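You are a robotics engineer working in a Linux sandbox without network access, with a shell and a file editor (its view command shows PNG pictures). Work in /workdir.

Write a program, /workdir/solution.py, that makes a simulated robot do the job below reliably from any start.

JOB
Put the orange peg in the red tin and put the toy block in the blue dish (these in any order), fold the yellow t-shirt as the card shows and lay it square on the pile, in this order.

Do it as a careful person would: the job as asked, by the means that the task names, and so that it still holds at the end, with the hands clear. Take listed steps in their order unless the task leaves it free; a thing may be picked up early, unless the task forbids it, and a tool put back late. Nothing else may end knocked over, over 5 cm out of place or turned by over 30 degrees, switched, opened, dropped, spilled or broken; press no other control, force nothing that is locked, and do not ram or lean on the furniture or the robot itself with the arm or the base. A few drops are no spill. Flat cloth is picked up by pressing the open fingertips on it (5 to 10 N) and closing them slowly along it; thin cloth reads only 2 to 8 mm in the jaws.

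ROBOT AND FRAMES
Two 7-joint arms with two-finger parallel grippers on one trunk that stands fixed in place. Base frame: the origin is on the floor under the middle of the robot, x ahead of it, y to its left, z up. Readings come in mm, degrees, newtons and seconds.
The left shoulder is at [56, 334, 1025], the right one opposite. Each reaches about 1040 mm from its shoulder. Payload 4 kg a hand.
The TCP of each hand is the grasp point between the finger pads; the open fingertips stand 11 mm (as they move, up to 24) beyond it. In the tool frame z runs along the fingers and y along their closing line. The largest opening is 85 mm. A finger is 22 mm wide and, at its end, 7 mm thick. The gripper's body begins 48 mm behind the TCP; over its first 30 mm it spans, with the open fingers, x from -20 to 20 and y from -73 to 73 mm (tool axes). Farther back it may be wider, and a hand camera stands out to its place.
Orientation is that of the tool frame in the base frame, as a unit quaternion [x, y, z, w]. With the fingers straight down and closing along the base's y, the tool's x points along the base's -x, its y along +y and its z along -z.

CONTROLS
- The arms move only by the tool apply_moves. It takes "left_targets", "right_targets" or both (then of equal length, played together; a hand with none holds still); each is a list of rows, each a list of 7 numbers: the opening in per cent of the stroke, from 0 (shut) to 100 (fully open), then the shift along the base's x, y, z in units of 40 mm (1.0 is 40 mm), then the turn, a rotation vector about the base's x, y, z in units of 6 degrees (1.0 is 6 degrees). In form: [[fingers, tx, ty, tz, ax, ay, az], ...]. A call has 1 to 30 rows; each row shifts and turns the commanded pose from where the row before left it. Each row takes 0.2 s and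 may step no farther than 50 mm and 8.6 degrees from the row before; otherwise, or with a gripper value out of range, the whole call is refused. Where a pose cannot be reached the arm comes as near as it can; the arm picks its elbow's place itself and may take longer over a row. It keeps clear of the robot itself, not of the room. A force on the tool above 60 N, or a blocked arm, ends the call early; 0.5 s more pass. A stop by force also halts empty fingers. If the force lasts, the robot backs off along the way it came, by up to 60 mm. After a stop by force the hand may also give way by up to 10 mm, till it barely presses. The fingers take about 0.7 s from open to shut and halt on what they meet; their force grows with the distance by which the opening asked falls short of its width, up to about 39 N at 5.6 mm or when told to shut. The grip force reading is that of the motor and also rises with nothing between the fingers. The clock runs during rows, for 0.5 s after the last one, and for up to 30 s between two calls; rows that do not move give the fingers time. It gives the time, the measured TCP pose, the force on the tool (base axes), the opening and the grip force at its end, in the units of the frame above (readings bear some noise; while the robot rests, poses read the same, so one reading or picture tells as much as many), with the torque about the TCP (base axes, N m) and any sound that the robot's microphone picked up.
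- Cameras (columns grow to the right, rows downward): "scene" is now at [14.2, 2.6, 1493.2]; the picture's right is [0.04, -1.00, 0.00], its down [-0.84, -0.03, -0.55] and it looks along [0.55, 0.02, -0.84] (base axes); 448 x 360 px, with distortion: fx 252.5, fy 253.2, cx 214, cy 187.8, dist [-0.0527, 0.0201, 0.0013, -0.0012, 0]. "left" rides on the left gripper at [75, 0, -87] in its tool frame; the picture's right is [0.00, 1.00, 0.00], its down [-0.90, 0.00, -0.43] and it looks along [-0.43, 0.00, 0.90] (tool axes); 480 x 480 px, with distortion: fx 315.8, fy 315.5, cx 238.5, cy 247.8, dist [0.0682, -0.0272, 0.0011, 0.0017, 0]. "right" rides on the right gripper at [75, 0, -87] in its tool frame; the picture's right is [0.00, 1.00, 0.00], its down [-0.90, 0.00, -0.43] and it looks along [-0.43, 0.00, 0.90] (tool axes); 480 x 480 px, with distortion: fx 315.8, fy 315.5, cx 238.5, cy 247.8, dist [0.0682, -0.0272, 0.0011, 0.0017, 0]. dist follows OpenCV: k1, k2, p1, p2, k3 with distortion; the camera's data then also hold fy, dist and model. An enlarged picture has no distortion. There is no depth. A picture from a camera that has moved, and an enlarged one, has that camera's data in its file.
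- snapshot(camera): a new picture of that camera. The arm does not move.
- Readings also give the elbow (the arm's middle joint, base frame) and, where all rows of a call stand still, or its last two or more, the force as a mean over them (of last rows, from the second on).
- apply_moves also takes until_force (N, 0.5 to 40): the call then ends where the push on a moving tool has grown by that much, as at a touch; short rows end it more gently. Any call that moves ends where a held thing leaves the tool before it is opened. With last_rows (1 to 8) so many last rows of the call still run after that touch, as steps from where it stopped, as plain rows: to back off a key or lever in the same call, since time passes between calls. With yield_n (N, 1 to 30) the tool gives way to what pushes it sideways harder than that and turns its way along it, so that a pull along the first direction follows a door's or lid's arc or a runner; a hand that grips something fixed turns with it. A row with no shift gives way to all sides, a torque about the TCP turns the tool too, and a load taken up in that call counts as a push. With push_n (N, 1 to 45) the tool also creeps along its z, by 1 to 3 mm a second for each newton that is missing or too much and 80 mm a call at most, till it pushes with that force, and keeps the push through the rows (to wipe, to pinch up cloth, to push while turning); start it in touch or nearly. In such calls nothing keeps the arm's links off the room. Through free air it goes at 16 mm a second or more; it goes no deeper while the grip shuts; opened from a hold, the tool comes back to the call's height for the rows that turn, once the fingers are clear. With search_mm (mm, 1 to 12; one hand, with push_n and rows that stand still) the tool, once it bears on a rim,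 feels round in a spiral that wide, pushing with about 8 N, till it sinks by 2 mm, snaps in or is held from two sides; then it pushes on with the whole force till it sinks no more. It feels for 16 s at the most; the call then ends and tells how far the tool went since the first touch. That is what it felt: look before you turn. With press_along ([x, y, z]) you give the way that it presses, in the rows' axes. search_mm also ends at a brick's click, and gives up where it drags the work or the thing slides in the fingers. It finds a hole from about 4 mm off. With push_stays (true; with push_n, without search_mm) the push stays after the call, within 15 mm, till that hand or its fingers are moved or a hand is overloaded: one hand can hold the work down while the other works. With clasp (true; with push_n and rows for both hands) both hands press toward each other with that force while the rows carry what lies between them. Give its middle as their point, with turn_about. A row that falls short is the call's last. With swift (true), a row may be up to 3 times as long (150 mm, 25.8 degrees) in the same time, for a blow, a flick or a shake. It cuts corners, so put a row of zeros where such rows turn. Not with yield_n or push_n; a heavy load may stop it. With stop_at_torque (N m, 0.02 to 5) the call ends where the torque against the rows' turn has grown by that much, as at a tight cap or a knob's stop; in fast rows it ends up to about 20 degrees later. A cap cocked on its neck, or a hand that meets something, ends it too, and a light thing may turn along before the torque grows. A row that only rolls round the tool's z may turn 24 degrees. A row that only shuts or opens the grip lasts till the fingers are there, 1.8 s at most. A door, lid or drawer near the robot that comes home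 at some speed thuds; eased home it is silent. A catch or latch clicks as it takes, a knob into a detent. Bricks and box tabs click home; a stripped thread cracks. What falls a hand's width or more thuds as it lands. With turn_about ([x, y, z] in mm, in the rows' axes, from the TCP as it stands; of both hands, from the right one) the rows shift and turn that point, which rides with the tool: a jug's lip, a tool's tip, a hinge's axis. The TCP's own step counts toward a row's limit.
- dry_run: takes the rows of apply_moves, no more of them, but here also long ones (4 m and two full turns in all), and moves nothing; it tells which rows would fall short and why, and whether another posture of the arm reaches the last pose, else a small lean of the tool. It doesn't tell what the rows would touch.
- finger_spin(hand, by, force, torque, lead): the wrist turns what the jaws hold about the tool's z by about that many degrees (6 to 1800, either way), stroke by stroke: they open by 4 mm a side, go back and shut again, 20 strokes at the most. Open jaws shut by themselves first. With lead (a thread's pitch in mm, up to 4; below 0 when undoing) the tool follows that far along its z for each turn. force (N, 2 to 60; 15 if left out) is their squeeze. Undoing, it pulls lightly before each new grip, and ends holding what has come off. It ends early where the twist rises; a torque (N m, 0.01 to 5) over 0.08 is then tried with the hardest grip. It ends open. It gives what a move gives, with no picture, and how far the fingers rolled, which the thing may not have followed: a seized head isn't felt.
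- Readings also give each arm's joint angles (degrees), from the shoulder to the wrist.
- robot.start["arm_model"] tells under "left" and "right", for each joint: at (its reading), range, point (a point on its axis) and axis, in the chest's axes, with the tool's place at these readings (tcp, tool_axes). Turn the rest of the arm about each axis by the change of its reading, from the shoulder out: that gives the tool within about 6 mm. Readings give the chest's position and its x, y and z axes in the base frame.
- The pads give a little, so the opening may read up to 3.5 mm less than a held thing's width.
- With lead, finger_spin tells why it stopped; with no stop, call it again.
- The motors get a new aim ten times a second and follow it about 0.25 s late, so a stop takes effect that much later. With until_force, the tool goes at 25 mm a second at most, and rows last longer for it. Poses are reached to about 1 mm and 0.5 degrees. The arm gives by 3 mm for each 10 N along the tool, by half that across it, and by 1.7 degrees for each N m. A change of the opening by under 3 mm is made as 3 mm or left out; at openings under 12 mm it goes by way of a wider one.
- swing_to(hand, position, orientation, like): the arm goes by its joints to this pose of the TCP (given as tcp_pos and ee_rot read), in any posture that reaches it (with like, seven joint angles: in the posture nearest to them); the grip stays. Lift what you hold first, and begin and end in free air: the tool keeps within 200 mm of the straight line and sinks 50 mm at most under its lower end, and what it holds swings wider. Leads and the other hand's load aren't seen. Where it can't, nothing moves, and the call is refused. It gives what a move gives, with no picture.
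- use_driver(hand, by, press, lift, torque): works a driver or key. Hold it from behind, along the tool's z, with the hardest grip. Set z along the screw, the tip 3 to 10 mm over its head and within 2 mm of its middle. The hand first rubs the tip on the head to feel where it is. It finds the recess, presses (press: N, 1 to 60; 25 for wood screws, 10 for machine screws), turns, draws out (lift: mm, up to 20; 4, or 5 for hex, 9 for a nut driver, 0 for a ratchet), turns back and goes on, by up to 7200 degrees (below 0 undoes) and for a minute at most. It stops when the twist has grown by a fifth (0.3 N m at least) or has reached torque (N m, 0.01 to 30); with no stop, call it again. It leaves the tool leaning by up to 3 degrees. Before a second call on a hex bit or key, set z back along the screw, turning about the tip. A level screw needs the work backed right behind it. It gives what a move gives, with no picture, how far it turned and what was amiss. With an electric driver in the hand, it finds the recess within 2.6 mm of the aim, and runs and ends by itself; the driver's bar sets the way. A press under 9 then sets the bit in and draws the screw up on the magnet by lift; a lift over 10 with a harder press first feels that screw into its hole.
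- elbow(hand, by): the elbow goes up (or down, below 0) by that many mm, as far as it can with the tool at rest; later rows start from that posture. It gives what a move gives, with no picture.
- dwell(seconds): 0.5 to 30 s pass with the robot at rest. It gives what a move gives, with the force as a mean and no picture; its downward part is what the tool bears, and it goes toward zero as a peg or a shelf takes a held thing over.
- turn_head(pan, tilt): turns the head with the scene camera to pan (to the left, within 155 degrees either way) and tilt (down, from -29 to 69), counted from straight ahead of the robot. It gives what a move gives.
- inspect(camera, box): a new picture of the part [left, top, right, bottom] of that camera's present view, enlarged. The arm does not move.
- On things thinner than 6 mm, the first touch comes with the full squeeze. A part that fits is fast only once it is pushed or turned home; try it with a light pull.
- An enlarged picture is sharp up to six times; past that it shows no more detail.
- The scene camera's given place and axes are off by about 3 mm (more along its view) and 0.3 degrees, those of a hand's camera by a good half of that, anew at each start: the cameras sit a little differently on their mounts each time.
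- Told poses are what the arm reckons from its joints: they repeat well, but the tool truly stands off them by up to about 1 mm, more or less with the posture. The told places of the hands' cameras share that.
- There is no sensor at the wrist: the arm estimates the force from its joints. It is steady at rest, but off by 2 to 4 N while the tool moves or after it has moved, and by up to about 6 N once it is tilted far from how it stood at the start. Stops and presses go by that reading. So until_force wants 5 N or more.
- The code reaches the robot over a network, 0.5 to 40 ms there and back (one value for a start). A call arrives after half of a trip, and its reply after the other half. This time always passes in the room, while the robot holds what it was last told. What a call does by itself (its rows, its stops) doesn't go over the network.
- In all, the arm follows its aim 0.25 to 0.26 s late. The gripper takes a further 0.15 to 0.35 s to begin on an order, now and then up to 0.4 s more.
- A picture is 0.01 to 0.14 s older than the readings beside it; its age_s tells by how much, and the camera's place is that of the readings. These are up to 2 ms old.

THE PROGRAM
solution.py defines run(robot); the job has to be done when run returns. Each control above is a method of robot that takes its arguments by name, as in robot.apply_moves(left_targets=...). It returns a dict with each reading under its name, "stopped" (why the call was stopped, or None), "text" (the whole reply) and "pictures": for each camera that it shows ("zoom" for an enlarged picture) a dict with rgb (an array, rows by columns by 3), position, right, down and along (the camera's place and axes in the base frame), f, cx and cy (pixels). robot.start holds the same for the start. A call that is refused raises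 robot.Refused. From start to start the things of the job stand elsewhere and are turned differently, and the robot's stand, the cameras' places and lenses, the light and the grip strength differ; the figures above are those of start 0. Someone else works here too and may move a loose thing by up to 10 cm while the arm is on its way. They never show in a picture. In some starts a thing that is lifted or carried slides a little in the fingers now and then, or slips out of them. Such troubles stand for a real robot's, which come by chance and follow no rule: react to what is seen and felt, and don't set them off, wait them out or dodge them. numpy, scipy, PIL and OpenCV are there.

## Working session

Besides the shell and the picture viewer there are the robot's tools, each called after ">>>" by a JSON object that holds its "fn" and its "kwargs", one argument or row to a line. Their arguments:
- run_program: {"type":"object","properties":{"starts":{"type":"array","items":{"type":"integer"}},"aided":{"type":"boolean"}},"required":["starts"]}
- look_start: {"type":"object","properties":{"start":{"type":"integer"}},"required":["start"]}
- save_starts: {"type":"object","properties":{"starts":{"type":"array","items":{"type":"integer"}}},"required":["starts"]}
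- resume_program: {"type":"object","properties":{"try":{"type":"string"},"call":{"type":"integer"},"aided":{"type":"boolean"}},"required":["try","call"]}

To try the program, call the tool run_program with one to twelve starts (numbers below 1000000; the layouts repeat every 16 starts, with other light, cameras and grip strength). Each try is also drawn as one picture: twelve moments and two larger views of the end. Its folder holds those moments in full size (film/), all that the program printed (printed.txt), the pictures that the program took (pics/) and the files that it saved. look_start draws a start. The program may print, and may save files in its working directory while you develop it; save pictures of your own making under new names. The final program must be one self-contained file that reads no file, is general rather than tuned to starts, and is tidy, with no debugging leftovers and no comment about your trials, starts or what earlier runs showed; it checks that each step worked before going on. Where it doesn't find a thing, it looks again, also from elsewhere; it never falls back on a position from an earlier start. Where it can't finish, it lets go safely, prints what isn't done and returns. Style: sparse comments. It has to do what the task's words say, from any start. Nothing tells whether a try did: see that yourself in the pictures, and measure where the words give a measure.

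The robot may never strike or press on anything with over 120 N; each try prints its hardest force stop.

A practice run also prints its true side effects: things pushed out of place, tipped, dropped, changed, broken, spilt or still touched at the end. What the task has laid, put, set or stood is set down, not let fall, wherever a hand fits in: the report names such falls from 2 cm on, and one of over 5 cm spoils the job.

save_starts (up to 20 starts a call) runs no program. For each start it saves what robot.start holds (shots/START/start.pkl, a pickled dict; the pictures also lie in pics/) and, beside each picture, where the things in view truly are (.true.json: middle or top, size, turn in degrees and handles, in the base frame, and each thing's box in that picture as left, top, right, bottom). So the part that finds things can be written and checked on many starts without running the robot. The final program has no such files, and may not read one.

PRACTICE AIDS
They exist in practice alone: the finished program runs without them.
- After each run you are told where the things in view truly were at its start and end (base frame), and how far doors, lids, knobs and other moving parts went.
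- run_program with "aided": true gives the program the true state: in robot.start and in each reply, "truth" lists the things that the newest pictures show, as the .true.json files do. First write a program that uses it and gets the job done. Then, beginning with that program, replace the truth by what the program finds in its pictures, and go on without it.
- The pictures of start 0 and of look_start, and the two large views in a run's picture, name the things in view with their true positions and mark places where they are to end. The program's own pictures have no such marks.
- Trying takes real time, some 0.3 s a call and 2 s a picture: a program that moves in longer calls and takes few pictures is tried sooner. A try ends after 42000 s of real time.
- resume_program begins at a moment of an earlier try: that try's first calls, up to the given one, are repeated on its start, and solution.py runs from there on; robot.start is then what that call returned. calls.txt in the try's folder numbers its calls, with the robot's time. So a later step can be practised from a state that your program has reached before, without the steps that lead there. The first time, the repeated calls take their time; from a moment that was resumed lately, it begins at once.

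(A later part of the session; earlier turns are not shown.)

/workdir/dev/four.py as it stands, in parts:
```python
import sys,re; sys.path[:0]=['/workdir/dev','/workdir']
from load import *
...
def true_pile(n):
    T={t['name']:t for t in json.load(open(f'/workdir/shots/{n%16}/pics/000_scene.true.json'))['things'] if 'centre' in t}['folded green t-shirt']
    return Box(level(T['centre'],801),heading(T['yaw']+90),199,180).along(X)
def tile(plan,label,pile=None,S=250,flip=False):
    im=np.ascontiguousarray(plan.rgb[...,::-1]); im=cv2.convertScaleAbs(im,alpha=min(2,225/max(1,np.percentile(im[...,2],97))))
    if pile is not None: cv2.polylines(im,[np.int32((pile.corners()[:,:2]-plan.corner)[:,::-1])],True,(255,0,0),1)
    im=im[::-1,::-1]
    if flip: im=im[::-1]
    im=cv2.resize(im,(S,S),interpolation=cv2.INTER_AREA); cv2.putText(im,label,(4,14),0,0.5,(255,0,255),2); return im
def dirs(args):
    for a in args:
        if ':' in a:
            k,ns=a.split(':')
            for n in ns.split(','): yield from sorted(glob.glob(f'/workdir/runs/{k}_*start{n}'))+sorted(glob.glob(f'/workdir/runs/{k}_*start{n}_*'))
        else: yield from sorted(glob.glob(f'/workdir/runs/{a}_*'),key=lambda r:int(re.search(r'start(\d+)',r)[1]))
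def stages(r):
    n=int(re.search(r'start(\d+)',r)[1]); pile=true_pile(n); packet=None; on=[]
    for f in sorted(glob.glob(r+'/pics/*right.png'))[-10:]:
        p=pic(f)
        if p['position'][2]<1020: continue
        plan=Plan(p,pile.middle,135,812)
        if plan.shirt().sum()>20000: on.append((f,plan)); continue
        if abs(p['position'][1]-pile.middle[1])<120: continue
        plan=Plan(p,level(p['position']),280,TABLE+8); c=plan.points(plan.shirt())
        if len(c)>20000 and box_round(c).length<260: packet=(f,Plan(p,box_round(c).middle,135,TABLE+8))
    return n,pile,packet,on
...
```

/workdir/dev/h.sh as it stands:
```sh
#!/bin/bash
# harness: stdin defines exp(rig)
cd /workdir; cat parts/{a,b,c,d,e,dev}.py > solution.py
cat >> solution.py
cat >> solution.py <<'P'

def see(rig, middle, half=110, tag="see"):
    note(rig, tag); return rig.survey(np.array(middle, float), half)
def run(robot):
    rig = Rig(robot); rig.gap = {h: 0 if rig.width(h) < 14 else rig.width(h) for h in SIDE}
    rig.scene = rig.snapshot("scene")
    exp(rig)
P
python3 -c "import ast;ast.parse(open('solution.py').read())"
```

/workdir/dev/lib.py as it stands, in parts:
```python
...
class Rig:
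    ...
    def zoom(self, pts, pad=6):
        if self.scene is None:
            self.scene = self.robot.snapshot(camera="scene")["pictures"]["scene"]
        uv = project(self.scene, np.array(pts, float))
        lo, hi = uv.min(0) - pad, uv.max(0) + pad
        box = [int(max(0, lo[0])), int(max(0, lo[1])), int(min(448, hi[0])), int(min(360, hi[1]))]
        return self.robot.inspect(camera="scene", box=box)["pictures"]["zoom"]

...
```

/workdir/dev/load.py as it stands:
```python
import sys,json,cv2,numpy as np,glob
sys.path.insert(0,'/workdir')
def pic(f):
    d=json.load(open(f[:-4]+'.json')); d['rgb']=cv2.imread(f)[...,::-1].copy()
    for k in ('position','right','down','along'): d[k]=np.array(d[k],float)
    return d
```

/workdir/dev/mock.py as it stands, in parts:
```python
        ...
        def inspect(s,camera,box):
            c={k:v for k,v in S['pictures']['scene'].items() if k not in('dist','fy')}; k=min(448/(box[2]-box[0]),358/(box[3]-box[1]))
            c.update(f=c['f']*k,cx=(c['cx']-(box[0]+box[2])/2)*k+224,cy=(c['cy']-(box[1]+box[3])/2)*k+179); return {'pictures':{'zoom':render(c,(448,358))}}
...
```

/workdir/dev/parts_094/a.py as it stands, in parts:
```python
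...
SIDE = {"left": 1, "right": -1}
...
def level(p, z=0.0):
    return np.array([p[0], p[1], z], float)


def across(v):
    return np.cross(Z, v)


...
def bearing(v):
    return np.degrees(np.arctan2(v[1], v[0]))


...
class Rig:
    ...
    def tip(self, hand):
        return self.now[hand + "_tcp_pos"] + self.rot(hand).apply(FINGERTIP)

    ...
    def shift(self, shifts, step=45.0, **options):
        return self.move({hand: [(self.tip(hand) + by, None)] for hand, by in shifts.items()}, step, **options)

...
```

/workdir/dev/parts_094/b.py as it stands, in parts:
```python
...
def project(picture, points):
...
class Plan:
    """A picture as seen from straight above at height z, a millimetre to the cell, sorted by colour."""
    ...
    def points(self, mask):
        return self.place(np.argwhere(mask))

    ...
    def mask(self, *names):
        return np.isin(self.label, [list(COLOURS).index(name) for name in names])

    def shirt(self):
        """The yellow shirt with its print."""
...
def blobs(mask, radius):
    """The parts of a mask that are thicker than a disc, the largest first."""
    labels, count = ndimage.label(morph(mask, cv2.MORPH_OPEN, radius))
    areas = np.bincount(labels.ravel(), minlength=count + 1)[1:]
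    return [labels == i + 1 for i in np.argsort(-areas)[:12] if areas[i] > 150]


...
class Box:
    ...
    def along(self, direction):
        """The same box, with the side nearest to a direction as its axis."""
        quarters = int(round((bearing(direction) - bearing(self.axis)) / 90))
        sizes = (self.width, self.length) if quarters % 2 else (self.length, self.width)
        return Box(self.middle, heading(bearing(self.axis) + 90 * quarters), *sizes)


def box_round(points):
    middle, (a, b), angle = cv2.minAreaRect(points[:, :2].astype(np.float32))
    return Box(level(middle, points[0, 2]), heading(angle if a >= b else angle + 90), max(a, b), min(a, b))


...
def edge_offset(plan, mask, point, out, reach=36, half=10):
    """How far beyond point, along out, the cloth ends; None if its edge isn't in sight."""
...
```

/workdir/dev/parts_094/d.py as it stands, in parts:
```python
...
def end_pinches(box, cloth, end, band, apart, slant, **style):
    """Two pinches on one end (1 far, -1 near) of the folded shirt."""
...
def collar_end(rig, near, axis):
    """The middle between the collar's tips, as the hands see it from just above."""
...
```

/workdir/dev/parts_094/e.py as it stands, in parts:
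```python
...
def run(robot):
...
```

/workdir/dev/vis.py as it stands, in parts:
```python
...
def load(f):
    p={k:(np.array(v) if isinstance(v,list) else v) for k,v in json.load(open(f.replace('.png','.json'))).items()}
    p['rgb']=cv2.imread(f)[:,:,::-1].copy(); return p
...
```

View /tmp/a.png

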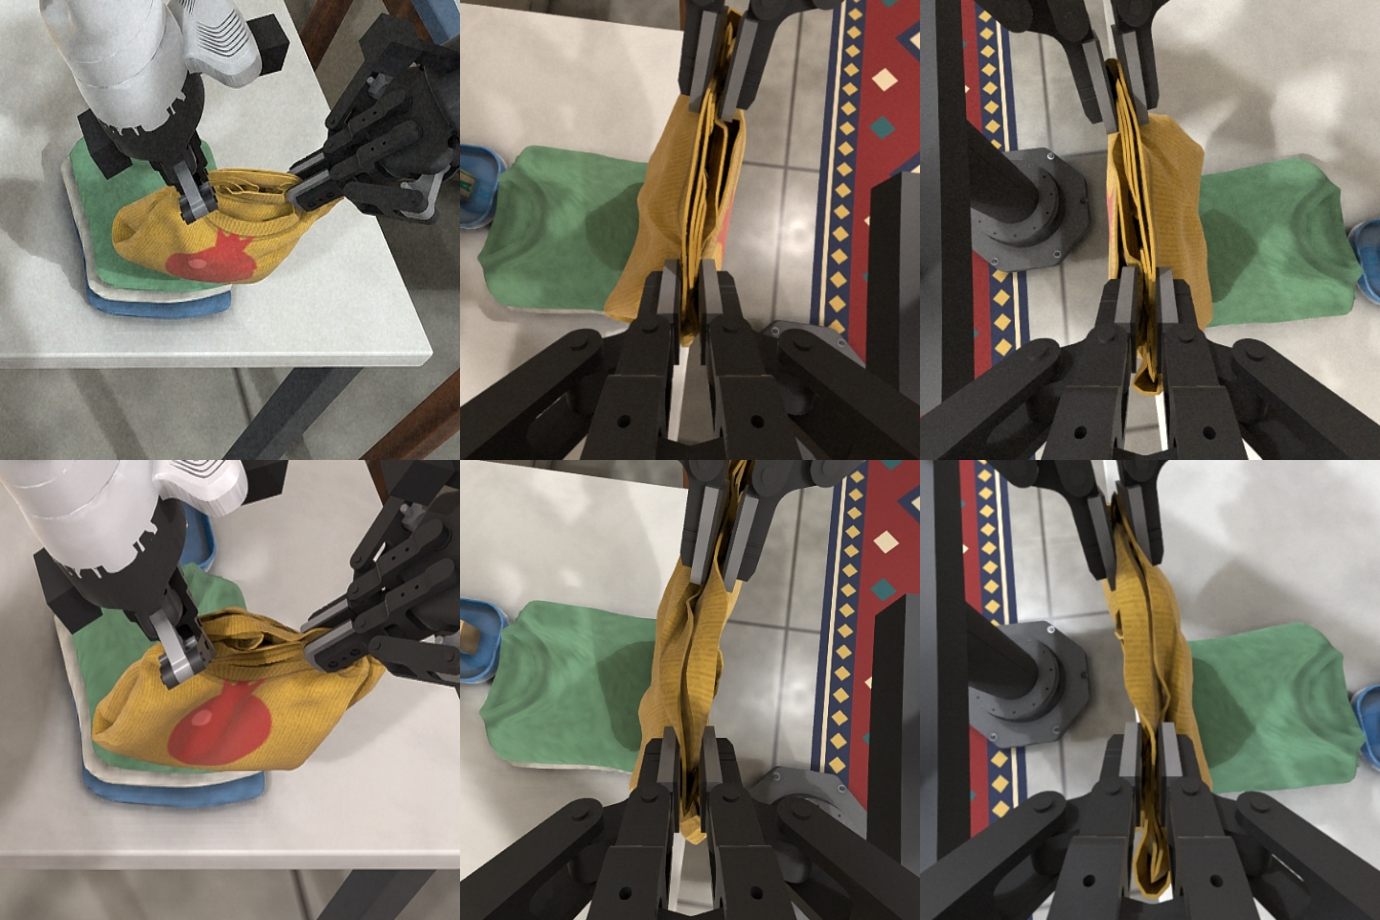

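```bash
cd /workdir && dev/h.sh <<'E'
def exp(rig):
    def look():
        m=(rig.tip("left")+rig.tip("right"))/2
        px=project(rig.scene, level([430,m[1]],830))
        rig.robot.inspect(camera="scene", box=[int(v) for v in np.r_[px-45,px+45]])
    for by in ([0,0,-30],[0,0,-29],[28,0,-1],[28,0,-6]):
        rig.shift({h: np.array(by,float) for h in SIDE},25); look()
E
```

```text
(no output)
```

>>> {"fn": "resume_program", "kwargs": {
  "try": "094_start159",
  "call": 193
}}

```text
start 159: the program ran to its end; ended at 324 s after 9 calls; force stops 0; side effects: kt tee is still touched; picture: runs/097_start159/film.png
truly, at the start (base frame, mm): orange peg middle [517.0, 438.0, 748.0], turned 131.0 degrees; red tin top [655.0, 385.0, 744.0], turned -90.0 degrees; toy block middle [728.0, -273.0, 756.0], turned -43.0 degrees; blue dish top [695.0, -370.0, 744.0], turned -90.0 degrees; yellow t-shirt middle [633.0, 57.0, 742.0], its own corners (two of the hem, then the upper outer ends) [[441.0, 224.0, 742.0], [416.0, -76.0, 742.0], [714.0, -180.0, 743.0], [752.0, 279.0, 743.0]], the middle of its top edge [812.0, 43.0, 742.0], 100% lying open; red tin middle [655.0, 385.0, 760.0], turned -90.0 degrees; folded green t-shirt middle [530.0, -330.0, 791.0], turned -90.0 degrees; folded cream t-shirt middle [532.0, -325.0, 770.0], turned -89.0 degrees; folded blue t-shirt middle [527.0, -331.0, 750.0], turned -91.0 degrees
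truly, at the end (base frame, mm): orange peg middle [659.0, 383.0, 752.0], turned -175.0 degrees; red tin top [655.0, 385.0, 744.0], turned -90.0 degrees; toy block middle [697.0, -370.0, 760.0], turned -93.0 degrees; yellow t-shirt middle [444.0, -326.0, 851.0], its own corners (two of the hem, then the upper outer ends) [[459.0, -324.0, 912.0], [459.0, -364.0, 914.0], [465.0, -268.0, 855.0], [440.0, -376.0, 852.0]], the middle of its top edge [453.0, -328.0, 919.0], 11% lying open; folded green t-shirt middle [530.0, -330.0, 791.0], turned -90.0 degrees; folded cream t-shirt middle [532.0, -325.0, 770.0], turned -89.0 degrees; folded blue t-shirt middle [527.0, -331.0, 750.0], turned -91.0 degrees; blue dish middle [695.0, -370.0, 750.0], turned -90.0 degrees
```

```bash
cd /workdir && python3 - <<'E'
import cv2,glob,numpy as np
r=sorted(glob.glob('/workdir/runs/*'))[-1]
row=[]
for f in sorted(glob.glob(r+'/pics/*zoom.png')):
    im=cv2.imread(f); im=cv2.convertScaleAbs(im,alpha=min(2,225/max(1,np.percentile(im[...,2],97)))); row.append(cv2.resize(im,(320,320)))
im=cv2.imread(r+'/film.png')
cv2.imwrite('/tmp/a.png',np.vstack([np.hstack(row),im[600:]]))
E
```

```text
(no output)
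```

View /tmp/a.png

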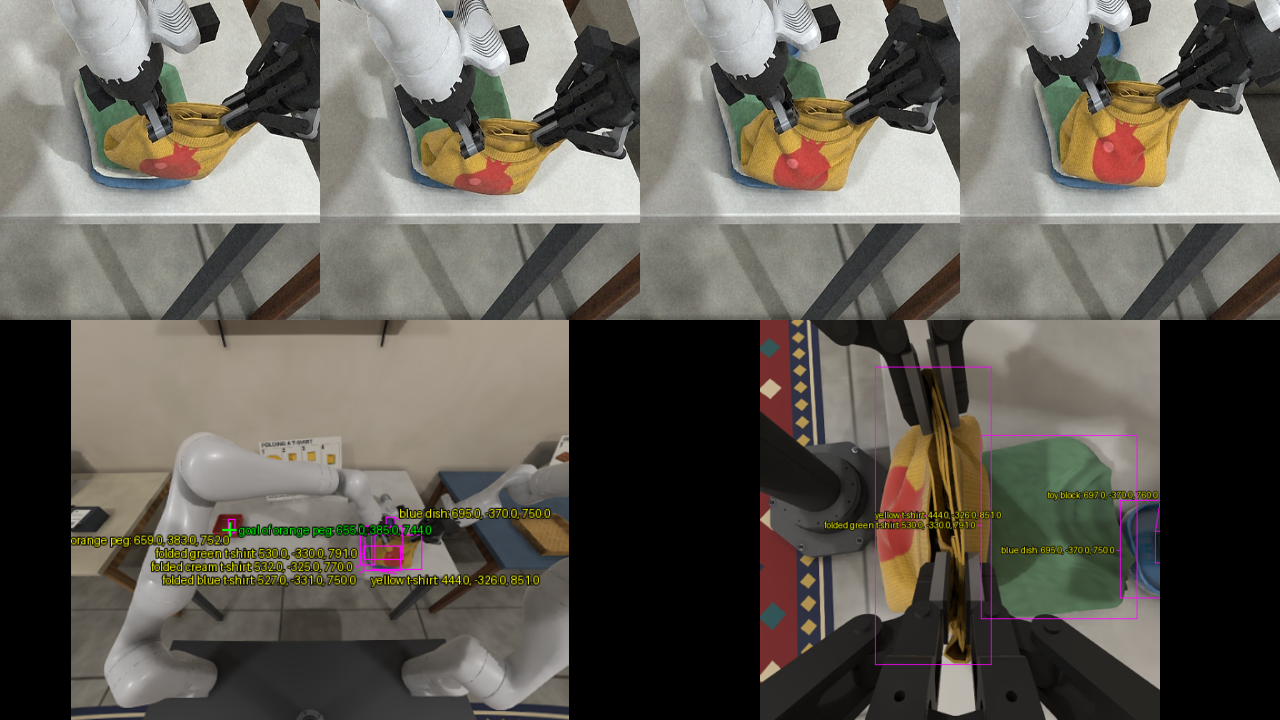

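```bash
cd /workdir && cat > dev/hem.py <<'E'
import sys,re; sys.path[:0]=['/workdir/dev','/workdir']
from four import *
# usage: hem.py RUN:STARTS: strip, packet in the same frame
cols=[]
for r in dirs(sys.argv[1:]):
    n,pile,packet,on=stages(r); k=r.split('/')[-1][:3]
    fs=[f for f in sorted(glob.glob(r+'/pics/*right.png')) if f<packet[0] and pic(f)['position'][2]>1020]
    y=packet[1].corner[1]+135; row=[]
    for f,z in ((fs[-1],746),(packet[0],750)):
        plan=Plan(pic(f),np.array([560,y,0]),230,z)
        im=tile(plan,'',S=461)[:,100:-100].copy(); cv2.putText(im,f'{n} {f[-13:-10]}',(4,14),0,0.5,(255,0,255),2)
        for dx in (-85,0,85): cv2.line(im,(130+dx,20),(130+dx,460),(255,0,0),1)
        row.append(im)
    cols.append(np.vstack(row))
cv2.imwrite('/tmp/a.png',np.hstack(cols))
E
python3 dev/hem.py 094:160,159,156,155,158,193; python3 - <<'E'
import sys; sys.path[:0]=['/workdir/dev']
from four import *
print([(n,*true_pile(n).middle[:2].round().astype(int).tolist(),round(bearing(true_pile(n).axis))) for n in range(16)])
E
```

```text
[(0, 531, -280, 0), (1, 531, -380, 0), (2, 531, -330, 0), (3, 580, -330, 0), (4, 531, -330, 0), (5, 530, -330, 0), (6, 530, -380, 0), (7, 530, -330, 0), (8, 531, -380, 0), (9, 530, -430, 0), (10, 530, -430, 0), (11, 531, -330, 0), (12, 546, -338, 4), (13, 531, -280, 0), (14, 530, -280, 0), (15, 530, -330, 0)]
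```

View /tmp/a.png

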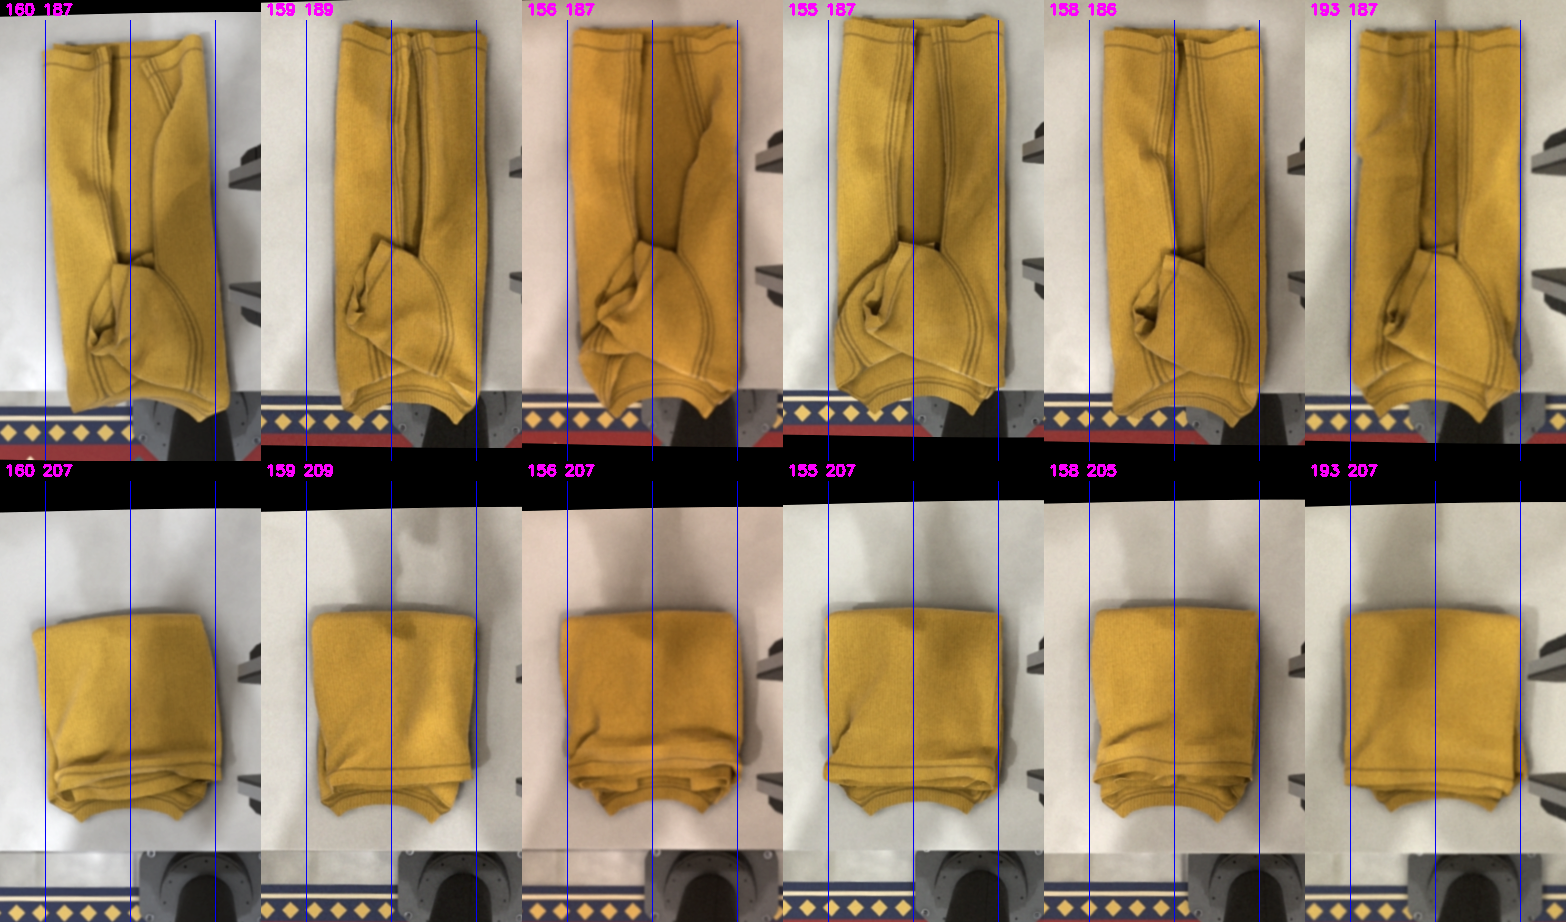

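```bash
cd /workdir && cat > dev/shear.py <<'E'
import sys,re; sys.path[:0]=['/workdir/dev','/workdir']
from four import *
# usage: shear.py RUNS: how far the outline reaches right and left of the print's crown, at the shoulders
def spans(plan):
    m=plan.shirt(); c=plan.points(m); b=box_round(c).along(X); A=np.stack([b.axis,across(b.axis)],1)
    red=plan.points(blobs(plan.mask('red')&m,2)[0]); own=(c-b.middle)@A; r=(red-b.middle)@A
    crown=r[r[:,0]>r[:,0].max()-10].mean(0); band=own[(own[:,0]>crown[0]-10)]
    return crown[1]-band[:,1].min(), band[:,1].max()-crown[1], b
out=[]; ims=[]
for r in dirs(sys.argv[1:]):
    n,pile,packet,on=stages(r)
    if not on: continue
    try: a,b=spans(on[0][1]),spans(on[-1][1])
    except IndexError: continue
    out.append([*a[:2],*b[:2]]); print(f'{r.split("/")[-1][:3]}:{n} R/L {a[0]:.0f}/{a[1]:.0f} -> {b[0]:.0f}/{b[1]:.0f} {b[2].length:.0f}x{b[2].width:.0f}',end=' | ')
    ims.append(tile(on[-1][1],f'{n} {b[0]:.0f}/{b[1]:.0f}',pile,S=190))
print(); print(np.mean(out,0).round(1),np.std(out,0).round(1))
w=min(8,len(ims))
while len(ims)%w: ims.append(ims[0]*0)
cv2.imwrite('/tmp/a.png',np.vstack([np.hstack(ims[i:i+w]) for i in range(0,len(ims),w)]))
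E
python3 dev/shear.py 080 089 094
```

```text
080:126 R/L 89/80 -> 93/82 199x176 | 080:127 R/L 94/81 -> 102/80 187x182 | 080:128 R/L 86/80 -> 96/78 190x175 | 080:130 R/L 108/91 -> 110/93 188x205 | 080:131 R/L 111/79 -> 110/87 191x197 | 080:132 R/L 95/71 -> 100/73 198x177 | 080:133 R/L 89/86 -> 95/83 191x182 | 080:134 R/L 90/96 -> 82/104 187x190 | 080:135 R/L 102/69 -> 109/67 196x176 | 080:136 R/L 79/82 -> 83/79 188x171 | 080:137 R/L 96/87 -> 93/89 194x187 | 080:138 R/L 105/69 -> 111/71 190x184 | 089:139 R/L 96/71 -> 106/66 198x174 | 089:140 R/L 91/88 -> 98/85 188x193 | 089:142 R/L 105/68 -> 112/64 188x177 | 089:143 R/L 100/74 -> 102/77 194x179 | 089:144 R/L 79/89 -> 83/87 197x176 | 089:146 R/L 95/80 -> 98/84 192x182 | 089:147 R/L 87/75 -> 83/81 195x171 | 089:148 R/L 88/76 -> 98/70 195x174 | 089:149 R/L 99/71 -> 96/72 189x172 | 089:150 R/L 104/73 -> 95/82 187x184 | 089:151 R/L 89/79 -> 86/84 194x171 | 094:152 R/L 80/91 -> 86/87 189x181 | 094:153 R/L 93/82 -> 88/87 194x175 | 094:154 R/L 95/78 -> 93/81 191x176 | 094:155 R/L 92/83 -> 94/85 196x181 | 094:156 R/L 92/83 -> 100/79 190x179 | 094:157 R/L 87/86 -> 93/85 194x180 | 094:158 R/L 95/67 -> 94/71 196x173 | 094:159 R/L 102/69 -> 103/68 172x175 | 094:160 R/L 106/75 -> 99/83 196x185 | 094:162 R/L 92/80 -> 97/78 195x177 | 094:163 R/L 92/85 -> 94/84 188x185 | 094:193 R/L 89/88 -> 97/83 189x180 | 
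[94.  79.5 96.5 80.3] [7.8 7.5 8.1 8.1]
```

View /tmp/a.png

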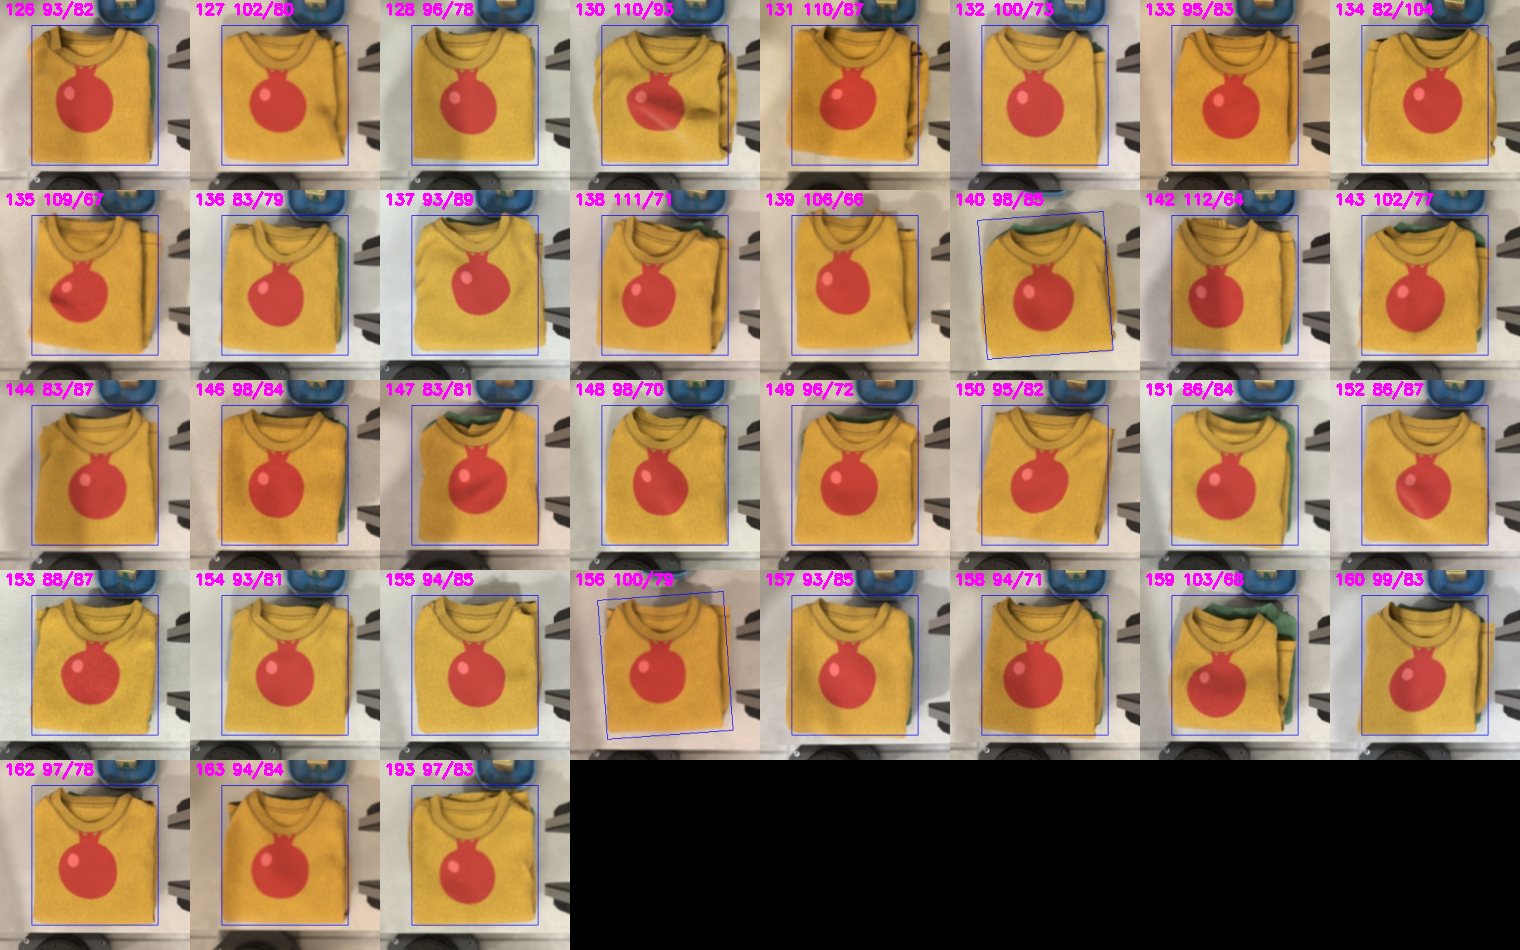

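```bash
cd /workdir && cat > dev/shear2.py <<'E'
import sys,re; sys.path[:0]=['/workdir/dev','/workdir']
from four import *
def frame(c):
    b=box_round(c).along(X); A=np.stack([b.axis,across(b.axis)],1); own=(c-b.middle)@A
    tips=[]
    for s in (-1,1):
        h=own[(s*own[:,1]>15)&(s*own[:,1]<72)]; tips.append(h[h[:,0]<h[:,0].min()+2.5].mean(0))
    return own-np.mean(tips,0),b,tips[1][1]-tips[0][1]
def rl(own,a,b):
    band=own[(own[:,0]>a)&(own[:,0]<b),1]; return [-band.min(),band.max()]
def crown(plan):
    m=plan.shirt(); c=plan.points(m); b=box_round(c).along(X); A=np.stack([b.axis,across(b.axis)],1)
    red=plan.points(blobs(plan.mask('red')&m,2)[0]); own=(c-b.middle)@A; r=(red-b.middle)@A
    cr=r[r[:,0]>r[:,0].max()-10].mean(0); return rl(own-cr,-10,100)+rl(own-r.mean(0),-90,-45)
rows=[]
for r in dirs(sys.argv[1:]):
    n,pile,packet,on=stages(r)
    if not on or not packet: continue
    fs=[f for f in sorted(glob.glob(r+'/pics/*right.png')) if f<packet[0] and pic(f)['position'][2]>1020]
    plan=Plan(pic(fs[-1]),np.array([560,packet[1].corner[1]+135,0]),240,746)
    s,sb,st=frame(plan.points(plan.shirt())); p,pb,pt=frame(packet[1].points(packet[1].shirt()))
    try: row=[n,bearing(sb.axis),*rl(s,50,90),*rl(s,170,220),*rl(s,340,400),bearing(pb.axis),*rl(p,25,70),*rl(p,160,200),*crown(on[0][1])]
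    except Exception as e: continue
    rows.append(row)
R=np.array(rows); np.set_printoptions(linewidth=200,suppress=True,precision=1)
print('n | strip turn, shoulder R L, mid R L, hem R L | packet turn, top R L, fold R L | pile top R L, fold R L')
if len(R)<15: print(R.round().astype(int))
print(R.mean(0)); print(R.std(0))
D={'strip turn':R[:,1],'strip sh':R[:,2]-R[:,3],'strip mid':R[:,4]-R[:,5],'strip hem':R[:,6]-R[:,7],'hem width':R[:,6]+R[:,7],'sh width':R[:,2]+R[:,3],'pk turn':R[:,8],'pk top':R[:,9]-R[:,10],'pk R':R[:,9],'pk L':R[:,10]}
for k,v in D.items(): print(k,'%.1f'%v.mean(),'corr with pile R-L %.2f'%np.corrcoef(v,R[:,13]-R[:,14])[0,1])
print([(int(r[0]),int(r[9]-r[10]),int(r[13]-r[14])) for r in R])
E
python3 dev/shear2.py 080 089 094
```

```text
n | strip turn, shoulder R L, mid R L, hem R L | packet turn, top R L, fold R L | pile top R L, fold R L
[145.9  -0.   82.8  82.1  83.9  81.6  81.1  81.5   0.6  88.6  85.3  89.6  88.1  94.   79.5  93.   78.5]
[13.4  1.9  6.3  7.2  4.6  6.   6.2  7.4  2.6  7.3  9.3  7.   8.9  7.8  7.5  5.2  7.1]
strip turn -0.0 corr with pile R-L 0.30
strip sh 0.7 corr with pile R-L 0.43
strip mid 2.3 corr with pile R-L 0.24
strip hem -0.4 corr with pile R-L 0.31
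hem width 162.6 corr with pile R-L -0.11
sh width 164.9 corr with pile R-L -0.37
pk turn 0.6 corr with pile R-L 0.37
pk top 3.4 corr with pile R-L 0.80
pk R 88.6 corr with pile R-L 0.66
pk L 85.3 corr with pile R-L -0.76
[(126, -4, 9), (127, 19, 13), (128, 23, 6), (130, -8, 16), (131, 18, 32), (132, 7, 23), (133, -4, 2), (134, -15, -6), (135, 21, 33), (136, -24, -3), (137, 2, 9), (138, 24, 35), (139, 5, 25), (140, -14, 2), (142, 33, 36), (143, 20, 26), (144, -26, -9), (146, 15, 15), (147, 4, 11), (148, -6, 11), (149, 6, 27), (150, 18, 30), (151, -3, 10), (152, -13, -11), (153, -9, 10), (154, -2, 16), (155, -10, 8), (156, 0, 9), (157, 7, 0), (158, 7, 27), (159, 16, 33), (160, 22, 31), (162, -1, 12), (163, -1, 7), (193, -10, 0)]
```

```bash
cd /workdir && python3 dev/four.py 080:131,135,138 089:139,142,143 && python3 - <<'E'
import cv2
a=cv2.imread('/tmp/a.png')[:500]
import subprocess
subprocess.run('python3 dev/hem.py 080:131,135,138 089:139,142,143',shell=True)
b=cv2.imread('/tmp/a.png')[:461]
b=cv2.resize(b[::-1],(1500,441),interpolation=cv2.INTER_AREA)
import numpy as np
cv2.imwrite('/tmp/a.png',np.vstack([b,a]))
E
```

```text
(no output)
```

View /tmp/a.png

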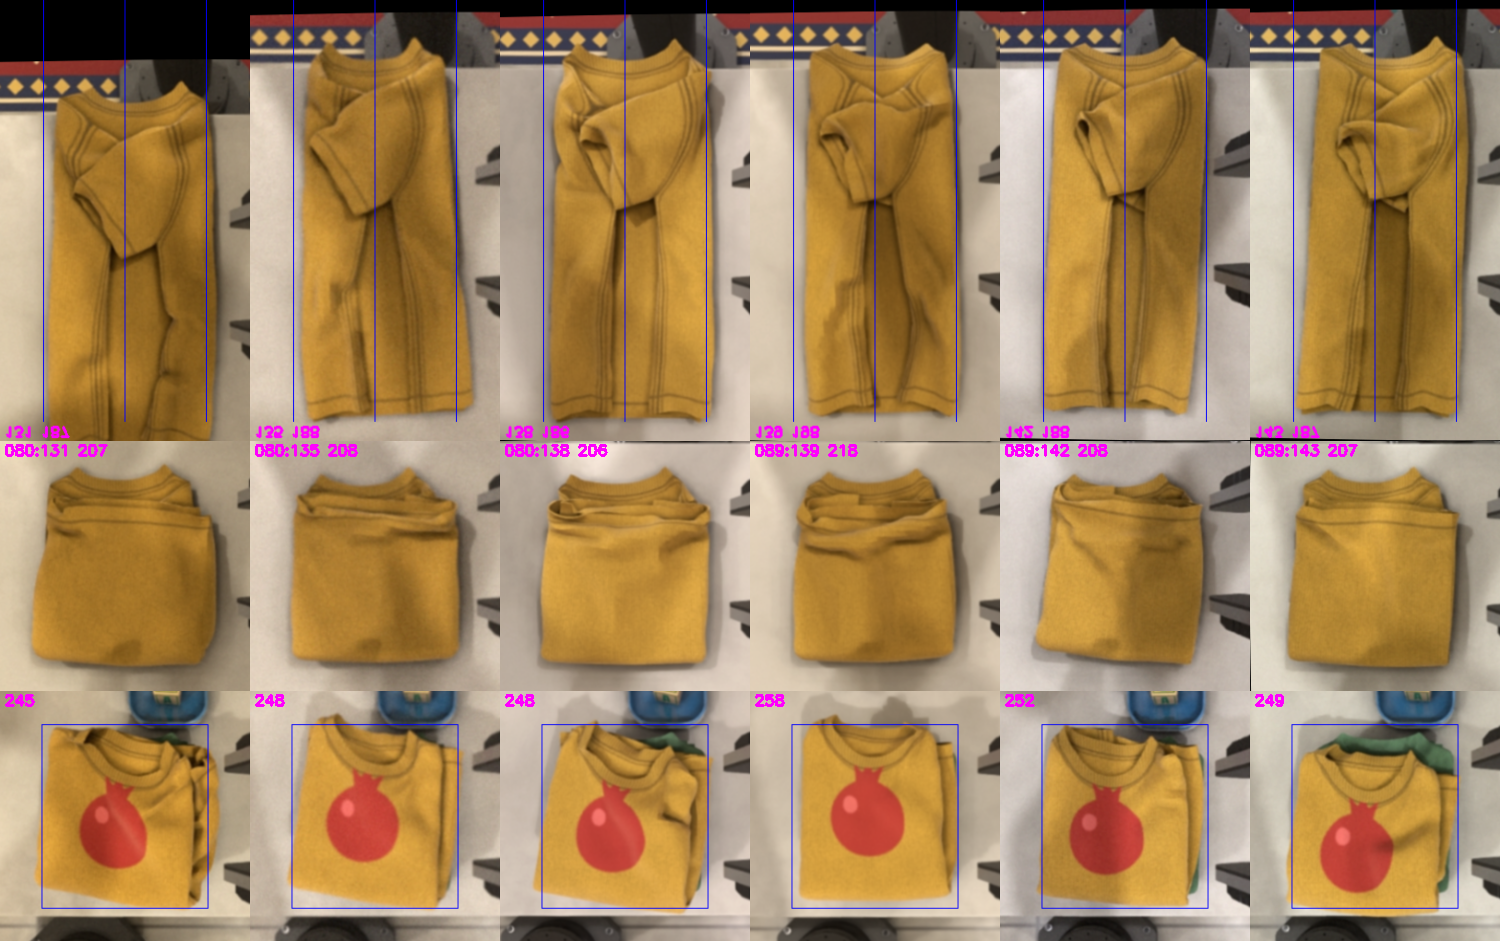

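```bash
cd /workdir && cat > dev/shear3.py <<'E'
import sys,re,pickle; sys.path[:0]=['/workdir/dev','/workdir']
from four import *
class Fake:
    def __init__(s,p): s.p=p
    def snapshot(s,h): return s.p[h]
def tip_of(p):
    y=p['right']; R=np.stack([p['right'],p['down'],p['along']],1)@np.array([[0,1,0],[-.9,0,-.43],[-.43,0,.9]])
    R=Rotation.from_matrix(R); return p['position']+R.apply([-75-11,0,87+24])
rows=[]; keep=[]
for r in dirs(sys.argv[1:]):
    n,pile,packet,on=stages(r)
    if not on or not packet: continue
    fs=[f for f in sorted(glob.glob(r+'/pics/*right.png')) if f<packet[0] and pic(f)['position'][2]>1020]
    lf=[f for f in sorted(glob.glob(r+'/pics/*left.png')) if f<packet[0]][-1]; rf=[f for f in sorted(glob.glob(r+'/pics/*right.png')) if f<packet[0]][-1]
    P={'left':pic(lf),'right':pic(rf)}
    plan=Plan(pic(fs[-1]),np.array([560,packet[1].corner[1]+135,0]),280,746); cloth=plan.points(plan.shirt()); box=box_round(cloth).along(X)
    spine = level(np.linalg.eigh(np.cov(cloth[:, :2].T))[1][:, 1]); box = replace(box, axis=spine * np.sign(spine[0]))
    pinches = end_pinches(box, cloth, 1, band=50, apart=130, slant=8, lean=38, depth=26, tilt=3, thickness=6)
    hem=np.mean([p.edge for p in pinches.values()],0); a=across(box.axis)
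    hands=(tip_of(P['left'])+tip_of(P['right']))/2
    seen=collar_end(Fake(P),level(hands,746)-50*box.axis,box.axis)
    c=packet[1].points(packet[1].shirt()); own=(c-hem)@np.stack([box.axis,a],1); mid=(own[:,1].min()+own[:,1].max())/2
    tips=[]
    for s in (-1,1):
        h=own[(s*(own[:,1]-mid)>15)&(s*(own[:,1]-mid)<72)]; tips.append(h[h[:,0]<h[:,0].min()+2.5].mean(0))
    t=np.mean(tips,0)
    def centre(own,u0,u1): b=own[(own[:,0]>u0)&(own[:,0]<u1),1]; return (b.min()+b.max())/2
    so=(cloth-hem)@np.stack([box.axis,a],1); s0=so[:,0].min()
    rows.append([n,(hands-hem)@a,(seen-hem)@a,t[1],centre(own,t[0]+35,t[0]+60),centre(own,t[0]+160,t[0]+200),centre(so,s0+45,s0+90),centre(so,-30,10),tips[1][0]-tips[0][0]])
    keep.append((n,P,hands,box.axis,seen,hem+t[0]*box.axis+t[1]*a))
R=np.array(rows); np.set_printoptions(linewidth=200,suppress=True,precision=1)
print('n hands seen tips(packet) top fold | strip shoulders, hem, tip skew')
for r in R: print(' '.join('%4.0f'%v for v in r))
print(R.mean(0)); print(R.std(0)); print('seen-tips',(R[:,2]-R[:,3]).mean(),(R[:,2]-R[:,3]).std())
aim=R[:,1]+np.clip(.7*R[:,2],-11,11); print('top-aim',(R[:,4]-aim).mean(),(R[:,4]-aim).std(),'aim-tips',(aim-R[:,3]).mean(),(aim-R[:,3]).std())
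pickle.dump(keep,open('/tmp/keep.pkl','wb'))
E
python3 dev/shear3.py 089 094
```

```text
n hands seen tips(packet) top fold | strip shoulders, hem, tip skew
 139   -1   13    8    7    8   -1    0    3
 140   -0   -8   -8   -1   -2   -1    1   -2
 142    0   13   17    5    8    3    0    7
 143    0   19   23   14   15    1    0    8
 144    0    5   -3   10   10    0    0    1
 146   -0    2    5    0    5    1   -0   -0
 147   -2   -8   -7   -8   -2    1    0   -1
 148   -1   -8   -3   -1    2    1   -1    2
 149   -0   -1    5    2    5   -1    0    1
 150   -0    7   16    6   10    2   -1    5
 151    0    1    3    6    3   -1    2    3
 152   -0    9    4   11    7   -1    1    1
 153    0   -0    1    7    9   -0    0    2
 154   -1   -0    7    7    7    3   -0    2
 155   -1    4    3    9    9   -0   -0   -3
 156   -1    2    7    7   10    3   -1   -1
 157   -0    1    2   -0    1    0    2    2
 158   -1   17   21   17   12    1    0    7
 159   -0   21   27   17   18    3   -0    7
 160    0   16   23   12   14    6   -0    7
 162    0    4    1    4    7   -3   -1   -5
 163    0    5    8    8    8    1    0    0
 193    0   -4   -7   -1    5   -2    0   -2
[153.1  -0.3   4.7   6.7   6.1   7.3   0.7   0.1   1.9]
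[10.9  0.5  8.4 10.   5.9  4.9  2.   0.7  3.6]
seen-tips -1.9444910741512633 4.208105243346654
top-aim 3.4065180055757747 3.2606245039362163 aim-tips -3.9890363263032014 5.726812451980177
```

```bash
cd /workdir && python3 - <<'E'
import sys,pickle; sys.path[:0]=['/workdir/dev']
from four import *
K={k[0]:k for k in pickle.load(open('/tmp/keep.pkl','rb'))}; cols=[]
for n in (139,144,150,160,154,193):
    _,P,hands,axis,seen,true=K[n]; col=[]
    for h in SIDE:
        plan=Plan(P[h],true,110); im=np.ascontiguousarray(plan.rgb)
        for q,c in ((seen,(255,0,0)),(true,(0,0,255))): cv2.circle(im,tuple(np.int32(q[:2]-plan.corner)[::-1].tolist()),2,c,-1)
        plan.rgb=im; col.append(tile(plan,f'{n} {h}',S=250)[40:190])
    cols.append(np.vstack(col))
cv2.imwrite('/tmp/a.png',np.hstack(cols))
E
```

```text
(no output)
```

View /tmp/a.png

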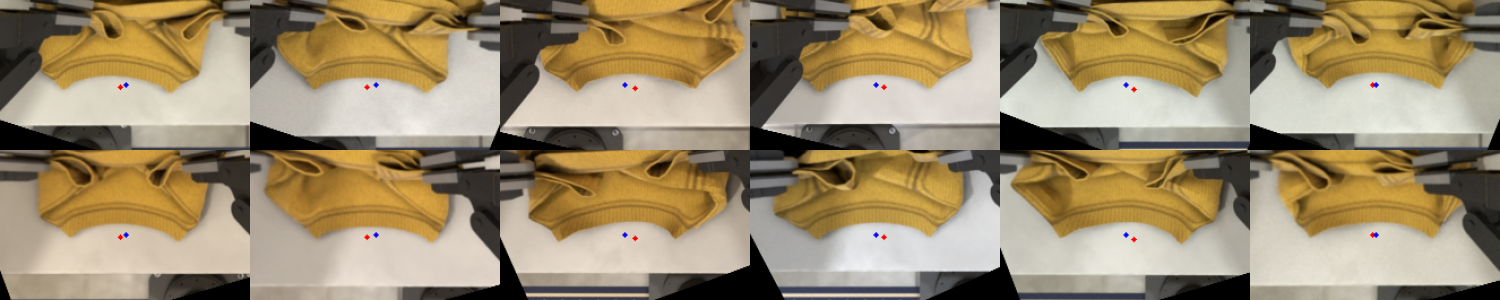

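```bash
cd /workdir && cat > /tmp/ce.py <<'E'
def collar_offsets(rig, expected, axis):
    """How far each side of the collar's end lies from where it is expected, as the hands see it."""
    axes, views = np.stack([axis, across(axis)]), []
    for camera in SIDE:
        plan = Plan(rig.snapshot(camera), expected, 130)
        patches = [plan.points(blob) for blob in blobs(plan.mask("shirt"), 2)]
        if sum(map(len, patches)) > 1000:
            own = (np.concatenate(patches) - expected) @ axes.T
            own = own[np.argsort(own[:, 0])]
            own = own[own[:, 0] < own[15, 0] + 42]
            middle = (own[:, 1].min() + own[:, 1].max()) / 2
            tips = np.array([own[side * (own[:, 1] - middle) >= 0][:30].mean(0) for side in SIDE.values()])
            tips[:, 1] = (tips[:, 1].mean() + middle) / 2
            views.append(tips)
    offsets = np.mean(views, 0) if views else np.zeros((2, 2))
    common = offsets.mean(0)
    return dict(zip(SIDE, (np.clip(common, (-20, -30), (20, 30)) + np.clip(offsets - common, -5, 5)) @ axes))
E
python3 - <<'E'
import sys,pickle; sys.path[:0]=['/workdir/dev']
from four import *
exec(open('/tmp/ce.py').read())
E=[]
for n,P,hands,axis,seen,true in pickle.load(open('/tmp/keep.pkl','rb')):
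    class F:
        def snapshot(s,h): return P[h]
    o=collar_offsets(F(),true,axis); E.append([n,o['left']@axis,o['right']@axis,o['left']@across(axis),(seen-true)@axis])
E=np.array(E); print([tuple(int(round(v)) for v in e[:4]) for e in E]); print(E.mean(0).round(1),E.std(0).round(1))
for r in dirs(['080','089','094']):
    n,pile,packet,on=stages(r)
    if not on: continue
    near=pile.middle-pile.axis*pile.length/2; out=[]
    zs=[f for f in sorted(glob.glob(r+'/pics/*zoom.png')) if packet[0]<f<on[0][0]][2:]
    for f in zs:
        plan=Plan(pic(f),near,120,near[2]+3)
        if plan.shirt().sum()>8000: out.append(edge_offset(plan, plan.shirt(), near, -pile.axis, 70, 55))
    b=box_round(on[0][1].points(on[0][1].shirt())).along(X)
    print(n,out[0],round(b.length),end=' | ')
E
grep -n "note(" parts/d.py | cut -c1-150
```

```text
[(139, 0, -2, 4), (140, 0, 3, -3), (142, 1, -4, -4), (143, 4, -4, -3), (144, -1, -2, 9), (146, -1, -1, -5), (147, -2, -2, -2), (148, -1, -3, -4), (149, -1, -1, -6), (150, 1, -3, -6), (151, -1, -4, 2), (152, -1, -1, 0), (153, 2, 0, 0), (154, -2, -3, -1), (155, -3, 1, 1), (156, -2, 0, -2), (157, 3, 3, -2), (158, 5, -2, -4), (159, 3, -4, -4), (160, 3, -3, -2), (162, -3, 2, -2), (163, 0, 1, -2), (193, 0, 2, 0)]
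[ 1.531e+02  1.000e-01 -1.300e+00 -1.700e+00 -2.100e+00] [10.9  2.2  2.2  3.4  1.6]
126 6.5 193 | 127 22.5 190 | 128 19.5 190 | 130 17.5 188 | 131 28.5 188 | 132 12.5 198 | 133 12.5 190 | 134 45.5 187 | 135 37.5 196 | 136 23.5 193 | 137 17.5 196 | 138 20.5 191 | 139 39.5 199 | 140 6.5 177 | 142 38.5 187 | 143 6.5 186 | 144 1.5 200 | 146 5.5 193 | 147 1.5 185 | 148 5.5 192 | 149 1.5 186 | 150 12.5 188 | 151 4.5 198 | 152 17.5 188 | 153 24.5 194 | 154 17.5 198 | 155 30.5 194 | 156 39.5 188 | 157 34.5 195 | 158 21.5 192 | 159 -13.5 171 | 160 4.5 189 | 162 16.5 195 | 163 27.5 187 | 193 29.5 196 | 70:        note(rig, f"offset {offsets}")
79:    note(rig, "down")
83:    note(rig, "shut")
99:        note(rig, "MISS")
102:    note(rig, "NOT TAKEN")
162:    note(rig, "stroke")
212:        note(rig, f"shirt {shirt}")
250:    note(rig, "low")
307:        note(rig, f"side {seam.max():.0f} {sleeve[:, 1].max():.0f}")
339:        note(rig, f"bulge {bulge:.0f}")
343:        note(rig, f"TUCK {bulge:.0f} at {along:.0f}")
401:        note(rig, f"over {rest:.0f}")
412:    note(rig, f"behind {np.count_nonzero((middle - cloth) @ axis > 35)}")
431:        note(rig, f"laid {over}")
487:        note(rig, "PUT BACK")
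490:    note(rig, "hang"); rig.survey(pile.middle + Z * 100, 200)
506:    note(rig, f"look {over.ravel().round()}")
```

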